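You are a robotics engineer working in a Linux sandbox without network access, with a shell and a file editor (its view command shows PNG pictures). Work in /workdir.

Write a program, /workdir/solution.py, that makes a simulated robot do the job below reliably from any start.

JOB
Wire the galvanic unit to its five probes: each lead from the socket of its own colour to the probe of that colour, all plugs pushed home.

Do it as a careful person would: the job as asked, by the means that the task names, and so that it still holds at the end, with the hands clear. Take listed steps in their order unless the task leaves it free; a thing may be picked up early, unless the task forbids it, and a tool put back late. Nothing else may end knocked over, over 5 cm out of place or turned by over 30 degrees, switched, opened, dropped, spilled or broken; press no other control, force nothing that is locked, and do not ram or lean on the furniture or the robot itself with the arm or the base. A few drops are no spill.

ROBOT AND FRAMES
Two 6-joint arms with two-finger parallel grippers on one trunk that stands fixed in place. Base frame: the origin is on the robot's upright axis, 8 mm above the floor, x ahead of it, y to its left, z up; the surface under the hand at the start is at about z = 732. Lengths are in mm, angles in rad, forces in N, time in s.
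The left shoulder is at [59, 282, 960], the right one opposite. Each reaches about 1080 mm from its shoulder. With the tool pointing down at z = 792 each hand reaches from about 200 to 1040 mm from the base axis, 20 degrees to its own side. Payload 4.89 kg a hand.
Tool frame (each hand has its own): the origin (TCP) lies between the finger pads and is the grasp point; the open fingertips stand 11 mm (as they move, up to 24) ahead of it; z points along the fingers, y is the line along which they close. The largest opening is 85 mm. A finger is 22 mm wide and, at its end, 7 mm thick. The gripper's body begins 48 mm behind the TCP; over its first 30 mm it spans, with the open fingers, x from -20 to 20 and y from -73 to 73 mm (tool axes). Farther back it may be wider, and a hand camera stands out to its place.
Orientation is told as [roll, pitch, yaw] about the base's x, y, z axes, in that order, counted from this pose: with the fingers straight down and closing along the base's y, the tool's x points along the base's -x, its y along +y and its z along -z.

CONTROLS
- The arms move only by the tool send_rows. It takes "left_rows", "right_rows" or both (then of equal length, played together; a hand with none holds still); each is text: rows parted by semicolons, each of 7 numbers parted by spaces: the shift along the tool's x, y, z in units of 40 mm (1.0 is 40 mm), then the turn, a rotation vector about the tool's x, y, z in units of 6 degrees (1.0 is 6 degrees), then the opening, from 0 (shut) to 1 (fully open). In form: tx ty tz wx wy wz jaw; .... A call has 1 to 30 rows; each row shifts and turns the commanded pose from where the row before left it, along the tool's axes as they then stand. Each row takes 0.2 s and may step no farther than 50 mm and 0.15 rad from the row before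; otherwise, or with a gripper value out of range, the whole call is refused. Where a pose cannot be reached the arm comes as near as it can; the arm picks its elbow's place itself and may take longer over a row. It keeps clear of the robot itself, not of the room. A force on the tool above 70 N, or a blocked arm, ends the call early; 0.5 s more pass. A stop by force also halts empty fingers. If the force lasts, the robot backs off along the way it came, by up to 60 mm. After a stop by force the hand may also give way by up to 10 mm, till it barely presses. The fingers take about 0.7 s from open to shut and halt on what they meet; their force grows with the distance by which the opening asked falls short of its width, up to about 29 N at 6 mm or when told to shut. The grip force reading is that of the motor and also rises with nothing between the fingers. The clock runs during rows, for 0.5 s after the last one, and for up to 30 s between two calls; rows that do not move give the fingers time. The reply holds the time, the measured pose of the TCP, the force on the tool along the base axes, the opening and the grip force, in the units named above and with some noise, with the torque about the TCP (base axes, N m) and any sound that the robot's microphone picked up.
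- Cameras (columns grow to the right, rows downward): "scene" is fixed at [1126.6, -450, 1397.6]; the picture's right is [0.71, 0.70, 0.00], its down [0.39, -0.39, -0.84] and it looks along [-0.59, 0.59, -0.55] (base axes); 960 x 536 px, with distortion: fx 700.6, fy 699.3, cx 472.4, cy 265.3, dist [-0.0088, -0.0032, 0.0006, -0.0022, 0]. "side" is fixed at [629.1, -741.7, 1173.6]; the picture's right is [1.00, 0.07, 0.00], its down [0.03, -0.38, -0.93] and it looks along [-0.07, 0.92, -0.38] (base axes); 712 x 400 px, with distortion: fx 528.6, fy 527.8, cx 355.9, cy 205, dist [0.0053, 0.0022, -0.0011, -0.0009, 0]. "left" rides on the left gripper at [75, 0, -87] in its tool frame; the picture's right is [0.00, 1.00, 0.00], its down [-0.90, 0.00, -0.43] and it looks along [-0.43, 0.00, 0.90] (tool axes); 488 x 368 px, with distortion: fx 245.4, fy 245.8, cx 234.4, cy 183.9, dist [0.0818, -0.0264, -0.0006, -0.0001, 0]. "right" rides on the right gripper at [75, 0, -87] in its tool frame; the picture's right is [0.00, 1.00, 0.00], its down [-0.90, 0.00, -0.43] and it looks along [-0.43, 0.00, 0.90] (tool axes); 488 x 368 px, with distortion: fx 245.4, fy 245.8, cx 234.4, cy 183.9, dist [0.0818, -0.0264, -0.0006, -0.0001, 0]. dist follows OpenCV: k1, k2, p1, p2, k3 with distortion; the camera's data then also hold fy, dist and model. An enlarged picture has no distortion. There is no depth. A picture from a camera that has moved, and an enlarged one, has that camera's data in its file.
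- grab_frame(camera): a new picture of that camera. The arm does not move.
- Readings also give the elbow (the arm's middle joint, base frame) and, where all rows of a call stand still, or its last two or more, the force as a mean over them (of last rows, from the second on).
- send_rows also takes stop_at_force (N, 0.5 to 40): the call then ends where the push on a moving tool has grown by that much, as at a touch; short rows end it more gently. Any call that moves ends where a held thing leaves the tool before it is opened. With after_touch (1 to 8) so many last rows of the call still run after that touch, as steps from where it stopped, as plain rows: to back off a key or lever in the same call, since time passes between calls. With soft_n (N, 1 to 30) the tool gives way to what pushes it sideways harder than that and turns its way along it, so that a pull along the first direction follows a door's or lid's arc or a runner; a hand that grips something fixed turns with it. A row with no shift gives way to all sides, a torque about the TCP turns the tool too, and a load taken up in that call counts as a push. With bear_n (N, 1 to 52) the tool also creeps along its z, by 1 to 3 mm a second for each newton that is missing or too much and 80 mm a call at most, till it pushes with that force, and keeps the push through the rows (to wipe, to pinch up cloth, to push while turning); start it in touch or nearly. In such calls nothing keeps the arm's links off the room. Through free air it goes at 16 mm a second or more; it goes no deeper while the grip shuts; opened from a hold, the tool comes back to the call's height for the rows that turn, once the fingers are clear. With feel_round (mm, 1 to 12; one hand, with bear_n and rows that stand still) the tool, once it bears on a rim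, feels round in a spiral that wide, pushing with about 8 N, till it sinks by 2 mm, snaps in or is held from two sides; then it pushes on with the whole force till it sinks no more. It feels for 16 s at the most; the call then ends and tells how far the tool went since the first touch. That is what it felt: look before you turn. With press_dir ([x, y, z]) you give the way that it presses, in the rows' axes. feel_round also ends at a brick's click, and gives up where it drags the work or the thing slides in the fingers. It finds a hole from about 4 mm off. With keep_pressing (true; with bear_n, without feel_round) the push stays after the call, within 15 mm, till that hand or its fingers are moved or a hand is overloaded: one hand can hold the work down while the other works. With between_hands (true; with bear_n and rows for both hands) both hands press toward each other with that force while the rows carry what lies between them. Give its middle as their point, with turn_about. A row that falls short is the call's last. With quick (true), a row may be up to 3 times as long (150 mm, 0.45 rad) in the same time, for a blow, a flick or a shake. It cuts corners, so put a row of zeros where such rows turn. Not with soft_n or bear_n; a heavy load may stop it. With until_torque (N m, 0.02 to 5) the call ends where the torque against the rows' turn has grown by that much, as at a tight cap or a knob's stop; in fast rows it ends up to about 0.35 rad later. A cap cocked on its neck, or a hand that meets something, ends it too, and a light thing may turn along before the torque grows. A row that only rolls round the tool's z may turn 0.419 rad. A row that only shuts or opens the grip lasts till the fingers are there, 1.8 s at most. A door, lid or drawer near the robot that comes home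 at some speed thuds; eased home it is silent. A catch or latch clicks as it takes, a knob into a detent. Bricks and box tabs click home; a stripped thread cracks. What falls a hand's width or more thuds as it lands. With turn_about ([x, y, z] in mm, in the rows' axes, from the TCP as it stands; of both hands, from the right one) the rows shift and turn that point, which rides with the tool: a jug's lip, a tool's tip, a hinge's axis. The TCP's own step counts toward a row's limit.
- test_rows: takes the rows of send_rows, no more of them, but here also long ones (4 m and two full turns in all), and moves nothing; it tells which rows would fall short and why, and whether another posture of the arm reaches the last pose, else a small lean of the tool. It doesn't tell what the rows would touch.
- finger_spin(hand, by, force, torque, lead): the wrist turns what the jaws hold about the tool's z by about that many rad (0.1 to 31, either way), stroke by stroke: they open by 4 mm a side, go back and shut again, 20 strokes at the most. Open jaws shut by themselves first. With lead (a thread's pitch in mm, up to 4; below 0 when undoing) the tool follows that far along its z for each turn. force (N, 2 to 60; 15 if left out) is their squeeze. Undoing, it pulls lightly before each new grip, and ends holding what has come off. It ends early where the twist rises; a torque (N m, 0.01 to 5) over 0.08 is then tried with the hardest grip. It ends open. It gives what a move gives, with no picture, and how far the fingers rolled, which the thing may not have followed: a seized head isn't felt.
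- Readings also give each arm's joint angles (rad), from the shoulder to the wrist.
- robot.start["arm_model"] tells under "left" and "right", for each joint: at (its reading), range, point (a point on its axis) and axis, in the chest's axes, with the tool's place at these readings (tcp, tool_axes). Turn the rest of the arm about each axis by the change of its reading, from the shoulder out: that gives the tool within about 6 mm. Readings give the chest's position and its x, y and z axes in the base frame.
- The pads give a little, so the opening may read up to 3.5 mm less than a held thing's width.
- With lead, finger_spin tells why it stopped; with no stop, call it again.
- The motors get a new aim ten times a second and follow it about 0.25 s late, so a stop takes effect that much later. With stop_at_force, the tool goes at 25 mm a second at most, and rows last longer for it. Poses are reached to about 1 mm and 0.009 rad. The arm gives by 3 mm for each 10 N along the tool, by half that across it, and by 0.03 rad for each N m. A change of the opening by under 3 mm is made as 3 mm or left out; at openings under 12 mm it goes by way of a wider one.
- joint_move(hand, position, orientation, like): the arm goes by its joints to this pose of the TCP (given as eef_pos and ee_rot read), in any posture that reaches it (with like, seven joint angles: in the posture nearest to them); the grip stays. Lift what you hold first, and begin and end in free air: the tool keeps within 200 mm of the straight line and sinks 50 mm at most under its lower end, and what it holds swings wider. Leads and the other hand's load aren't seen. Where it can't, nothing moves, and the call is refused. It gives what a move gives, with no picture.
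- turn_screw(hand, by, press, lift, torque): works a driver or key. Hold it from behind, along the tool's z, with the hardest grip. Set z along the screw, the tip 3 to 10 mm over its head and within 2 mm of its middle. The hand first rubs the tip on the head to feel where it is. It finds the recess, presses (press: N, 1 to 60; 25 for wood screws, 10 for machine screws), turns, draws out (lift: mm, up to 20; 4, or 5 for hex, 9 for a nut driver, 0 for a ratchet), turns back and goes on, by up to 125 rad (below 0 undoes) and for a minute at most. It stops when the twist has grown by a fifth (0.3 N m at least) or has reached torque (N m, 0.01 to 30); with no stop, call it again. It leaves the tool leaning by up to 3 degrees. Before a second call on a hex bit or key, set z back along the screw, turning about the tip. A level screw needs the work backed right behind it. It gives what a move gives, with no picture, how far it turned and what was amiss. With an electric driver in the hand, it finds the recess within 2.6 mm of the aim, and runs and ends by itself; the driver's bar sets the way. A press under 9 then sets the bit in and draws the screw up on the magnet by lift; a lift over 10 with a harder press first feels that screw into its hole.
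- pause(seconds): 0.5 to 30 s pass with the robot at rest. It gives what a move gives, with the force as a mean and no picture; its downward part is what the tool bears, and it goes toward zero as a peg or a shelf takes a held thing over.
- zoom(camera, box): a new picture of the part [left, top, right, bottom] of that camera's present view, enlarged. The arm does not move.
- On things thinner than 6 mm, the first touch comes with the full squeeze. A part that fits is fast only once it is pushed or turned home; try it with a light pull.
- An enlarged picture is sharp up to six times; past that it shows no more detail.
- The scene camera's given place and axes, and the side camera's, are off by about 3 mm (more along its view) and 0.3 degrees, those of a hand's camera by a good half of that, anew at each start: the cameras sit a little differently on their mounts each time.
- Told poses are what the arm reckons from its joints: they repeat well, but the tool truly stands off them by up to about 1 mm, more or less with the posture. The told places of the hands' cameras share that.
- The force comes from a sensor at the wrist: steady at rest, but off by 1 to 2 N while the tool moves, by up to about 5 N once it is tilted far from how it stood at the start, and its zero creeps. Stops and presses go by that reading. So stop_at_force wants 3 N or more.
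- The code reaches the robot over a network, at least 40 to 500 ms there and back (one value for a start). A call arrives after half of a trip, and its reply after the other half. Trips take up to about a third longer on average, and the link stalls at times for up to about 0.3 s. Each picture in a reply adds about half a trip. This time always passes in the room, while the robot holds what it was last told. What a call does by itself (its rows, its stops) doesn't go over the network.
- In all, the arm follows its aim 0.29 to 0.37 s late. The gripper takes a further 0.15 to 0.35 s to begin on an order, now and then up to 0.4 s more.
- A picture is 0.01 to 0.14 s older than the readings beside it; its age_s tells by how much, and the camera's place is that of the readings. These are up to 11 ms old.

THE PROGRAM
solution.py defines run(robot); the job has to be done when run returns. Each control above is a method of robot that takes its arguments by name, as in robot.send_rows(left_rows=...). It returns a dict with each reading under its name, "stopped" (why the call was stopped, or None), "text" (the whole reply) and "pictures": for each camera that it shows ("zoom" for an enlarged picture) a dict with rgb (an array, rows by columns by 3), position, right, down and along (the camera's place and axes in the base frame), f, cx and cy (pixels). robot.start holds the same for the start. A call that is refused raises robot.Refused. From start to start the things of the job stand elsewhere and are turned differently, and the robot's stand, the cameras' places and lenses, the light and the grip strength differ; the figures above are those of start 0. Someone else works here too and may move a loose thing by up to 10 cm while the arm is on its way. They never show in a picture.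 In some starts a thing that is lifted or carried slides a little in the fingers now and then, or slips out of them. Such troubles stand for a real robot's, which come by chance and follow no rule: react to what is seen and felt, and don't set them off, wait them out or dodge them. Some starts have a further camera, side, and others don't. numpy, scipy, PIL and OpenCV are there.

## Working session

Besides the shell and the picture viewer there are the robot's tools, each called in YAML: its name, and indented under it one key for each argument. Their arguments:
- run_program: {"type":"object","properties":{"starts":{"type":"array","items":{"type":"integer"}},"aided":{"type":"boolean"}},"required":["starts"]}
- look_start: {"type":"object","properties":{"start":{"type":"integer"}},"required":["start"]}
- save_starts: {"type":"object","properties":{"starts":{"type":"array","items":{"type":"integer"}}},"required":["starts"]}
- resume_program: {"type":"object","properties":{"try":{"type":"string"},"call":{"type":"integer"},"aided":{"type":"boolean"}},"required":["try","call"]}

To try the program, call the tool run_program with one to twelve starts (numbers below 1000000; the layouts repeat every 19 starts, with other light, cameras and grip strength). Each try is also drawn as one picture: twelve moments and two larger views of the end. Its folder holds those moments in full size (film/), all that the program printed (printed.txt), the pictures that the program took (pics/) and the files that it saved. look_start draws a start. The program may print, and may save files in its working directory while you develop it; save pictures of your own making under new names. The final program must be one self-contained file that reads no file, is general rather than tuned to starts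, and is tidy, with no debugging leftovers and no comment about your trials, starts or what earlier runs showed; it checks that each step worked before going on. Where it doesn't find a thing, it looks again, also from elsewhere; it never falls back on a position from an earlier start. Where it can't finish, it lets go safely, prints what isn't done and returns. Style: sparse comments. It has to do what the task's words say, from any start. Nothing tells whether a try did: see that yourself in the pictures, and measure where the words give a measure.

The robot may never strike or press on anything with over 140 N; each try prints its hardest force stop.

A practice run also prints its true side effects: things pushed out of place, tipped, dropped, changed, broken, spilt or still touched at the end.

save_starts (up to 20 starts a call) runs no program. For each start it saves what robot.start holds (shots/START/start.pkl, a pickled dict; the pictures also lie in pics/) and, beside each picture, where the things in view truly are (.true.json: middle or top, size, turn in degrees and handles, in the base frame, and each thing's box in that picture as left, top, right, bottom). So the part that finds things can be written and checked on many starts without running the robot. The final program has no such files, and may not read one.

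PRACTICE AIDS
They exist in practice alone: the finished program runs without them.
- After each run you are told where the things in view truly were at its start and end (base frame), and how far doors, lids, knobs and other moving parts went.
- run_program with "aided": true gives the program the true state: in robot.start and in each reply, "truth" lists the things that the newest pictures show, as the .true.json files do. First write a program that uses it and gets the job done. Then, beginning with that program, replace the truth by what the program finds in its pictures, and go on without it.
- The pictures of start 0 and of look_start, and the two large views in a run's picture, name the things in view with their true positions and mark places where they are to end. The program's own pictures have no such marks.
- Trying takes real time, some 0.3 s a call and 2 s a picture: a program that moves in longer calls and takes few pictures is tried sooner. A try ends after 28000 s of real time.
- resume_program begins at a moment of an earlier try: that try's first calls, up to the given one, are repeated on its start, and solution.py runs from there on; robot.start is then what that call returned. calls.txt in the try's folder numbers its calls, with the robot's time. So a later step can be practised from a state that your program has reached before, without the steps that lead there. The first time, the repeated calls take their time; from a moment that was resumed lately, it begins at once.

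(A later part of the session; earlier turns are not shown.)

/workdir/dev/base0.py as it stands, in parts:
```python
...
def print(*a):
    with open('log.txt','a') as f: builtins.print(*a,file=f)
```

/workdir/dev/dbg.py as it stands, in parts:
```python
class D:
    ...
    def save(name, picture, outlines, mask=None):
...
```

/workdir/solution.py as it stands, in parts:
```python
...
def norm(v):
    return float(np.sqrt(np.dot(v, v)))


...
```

```bash
cd /workdir; cmp solution.py runs/030_start165/solution.py && echo "solution.py is the tested file"; cat > /tmp/seat.py <<'E'
import numpy as np, glob
from PIL import Image, ImageDraw
R={
127:([(506,-113),(535,-77),(564,-42),(593,-6),(622,30)],[(695,120),(724,156),(753,192),(782,227),(811,263)],'P',(701,233)),
138:([(499,-109),(530,-74),(561,-40),(591,-6),(622,28)],[(700,114),(731,148),(762,182),(792,216),(823,250)],'P',(713,227)),
150:([(541,-28),(569,9),(596,46),(623,83),(650,120)],[(720,213),(747,250),(774,287),(802,324),(829,361)],'U',(544,84)),
151:([(511,-41),(541,-6),(572,28),(602,63),(633,97)],[(709,185),(740,219),(770,253),(801,288),(831,322)],'U',(523,71)),
152:([(472,-68),(505,-36),(538,-4),(571,28),(604,60)],[(688,141),(721,172),(754,204),(787,236),(820,268)],'U',(493,42)),
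153:([(496,-113),(529,-80),(561,-47),(593,-14),(625,19)],[(706,102),(738,135),(770,168),(802,201),(835,234)],'U',(514,-2)),
154:([(897,-187),(863,-156),(829,-126),(795,-95),(760,-64)],[(674,13),(640,44),(606,75),(572,105),(537,136)],'P',(561,25)),
155:([(518,-126),(550,-93),(582,-61),(615,-28),(647,5)],[(729,87),(761,120),(793,153),(825,185),(858,218)],'U',(536,-16)),
156:([(476,-14),(509,19),(541,51),(574,84),(606,116)],[(688,199),(720,231),(753,264),(786,296),(818,329)],'U',(495,97)),
157:([(499,-108),(530,-74),(560,-40),(591,-6),(622,28)],[(700,115),(731,148),(762,183),(792,217),(823,251)],'P',(713,227)),
164:([(579,-156),(609,-121),(638,-86),(668,-50),(697,-15)],[(772,74),(801,109),(831,144),(861,179),(890,214)],'U',(589,-44)),
165:([(506,-113),(535,-77),(564,-42),(593,-6),(622,30)],[(695,120),(724,156),(753,192),(782,228),(810,263)],'P',(701,233)),
}
np.set_printoptions(precision=1,suppress=True)
M=Image.new('RGB',(3*560,4*310))
for i,(s,(u,p,k,m)) in enumerate(R.items()):
    u,p=np.array(u,float),np.array(p,float)
    d=(u[-1]-u[0])+(p[-1]-p[0]); d/=np.linalg.norm(d); n=np.array([d[1],-d[0]])
    print(s,k,((u if k=='U' else p)-m)@n,'other row',((p if k=='U' else u)-m)@n)
    im=Image.open(sorted(glob.glob(f'runs/030_start{s}/film/*.png'))[-1]).convert('RGB').crop((40,70,600,380))
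    ImageDraw.Draw(im).text((5,5),str(s),fill='yellow'); M.paste(im,(i%3*560,i//3*310))
M.save('/tmp/ends.png')
E
python3 /tmp/seat.py
```

```text
solution.py is the tested file
127 P [66.5 66.4 66.2 66.7 66.5] other row [66.5 66.4 66.8 66.7 66.5]
138 P [66.  66.3 66.5 66.1 66.3] other row [65.9 65.5 65.8 65.3 65.6]
150 U [64.  64.6 64.4 64.2 64. ] other row [65.2 65.  64.8 65.4 65.2]
151 U [65.4 64.6 65.2 64.4 65. ] other row [63.5 64.1 64.  63.9 63.8]
152 U [64.5 64.4 64.3 64.3 64.2] other row [64.3 64.9 64.8 64.7 64.6]
153 U [64.7 65.2 65.1 64.9 64.7] other row [64.6 64.4 64.3 64.1 64.6]
154 P [66.6 66.9 67.3 66.9 66.6] other row [66.7 67.1 66.7 67.  66.7]
155 U [64.4 64.  64.4 64.7 64.4] other row [65.2 64.9 64.5 64.9 65.2]
156 U [65.1 65.1 65.1 65.1 65.1] other row [64.3 64.3 64.3 65.1 64.3]
157 P [65.5 66.3 65.9 65.3 65.5] other row [66.  66.2 65.6 65.8 66. ]
164 U [64.4 64.8 64.5 64.4 64.1] other row [64.2 63.9 64.4 64.9 64.6]
165 P [66.3 66.3 66.2 66.2 65.9] other row [65.7 65.6 66.2 66.2 66.1]
```

View /tmp/ends.png

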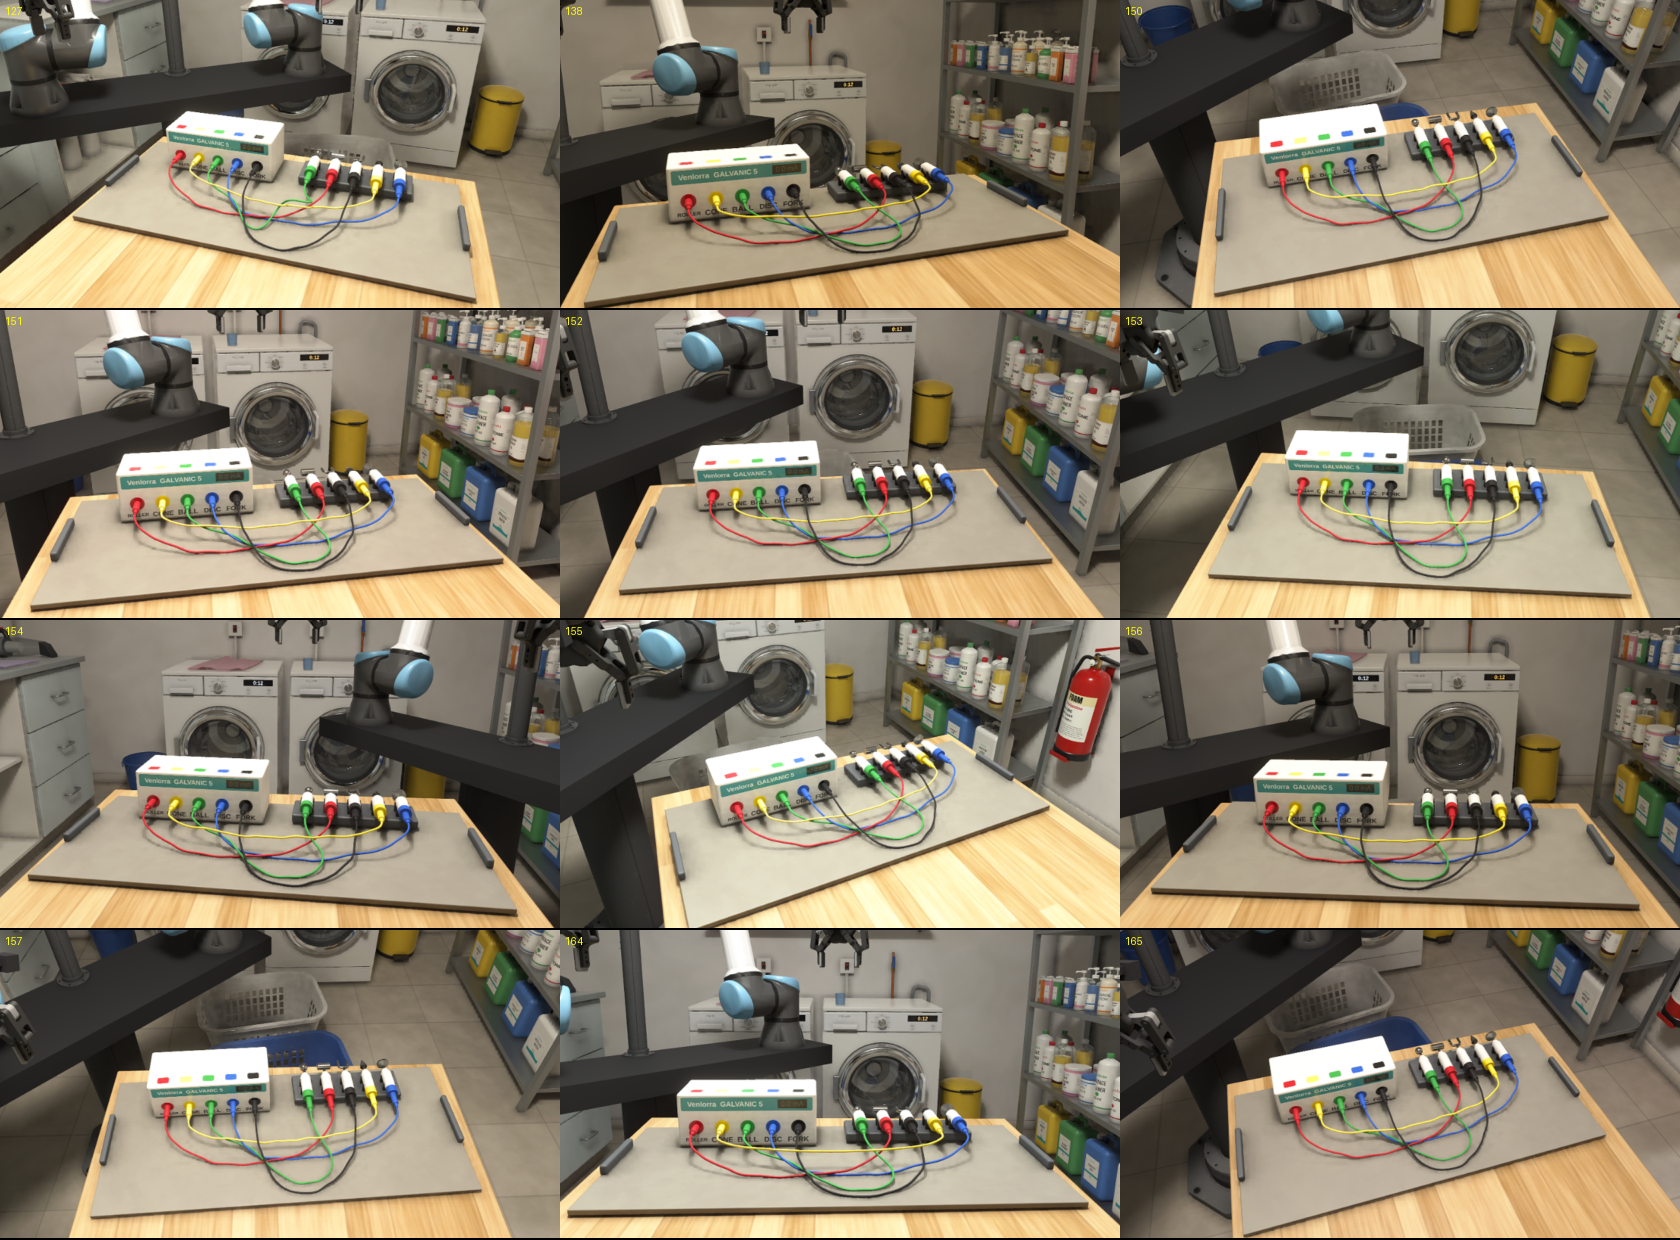

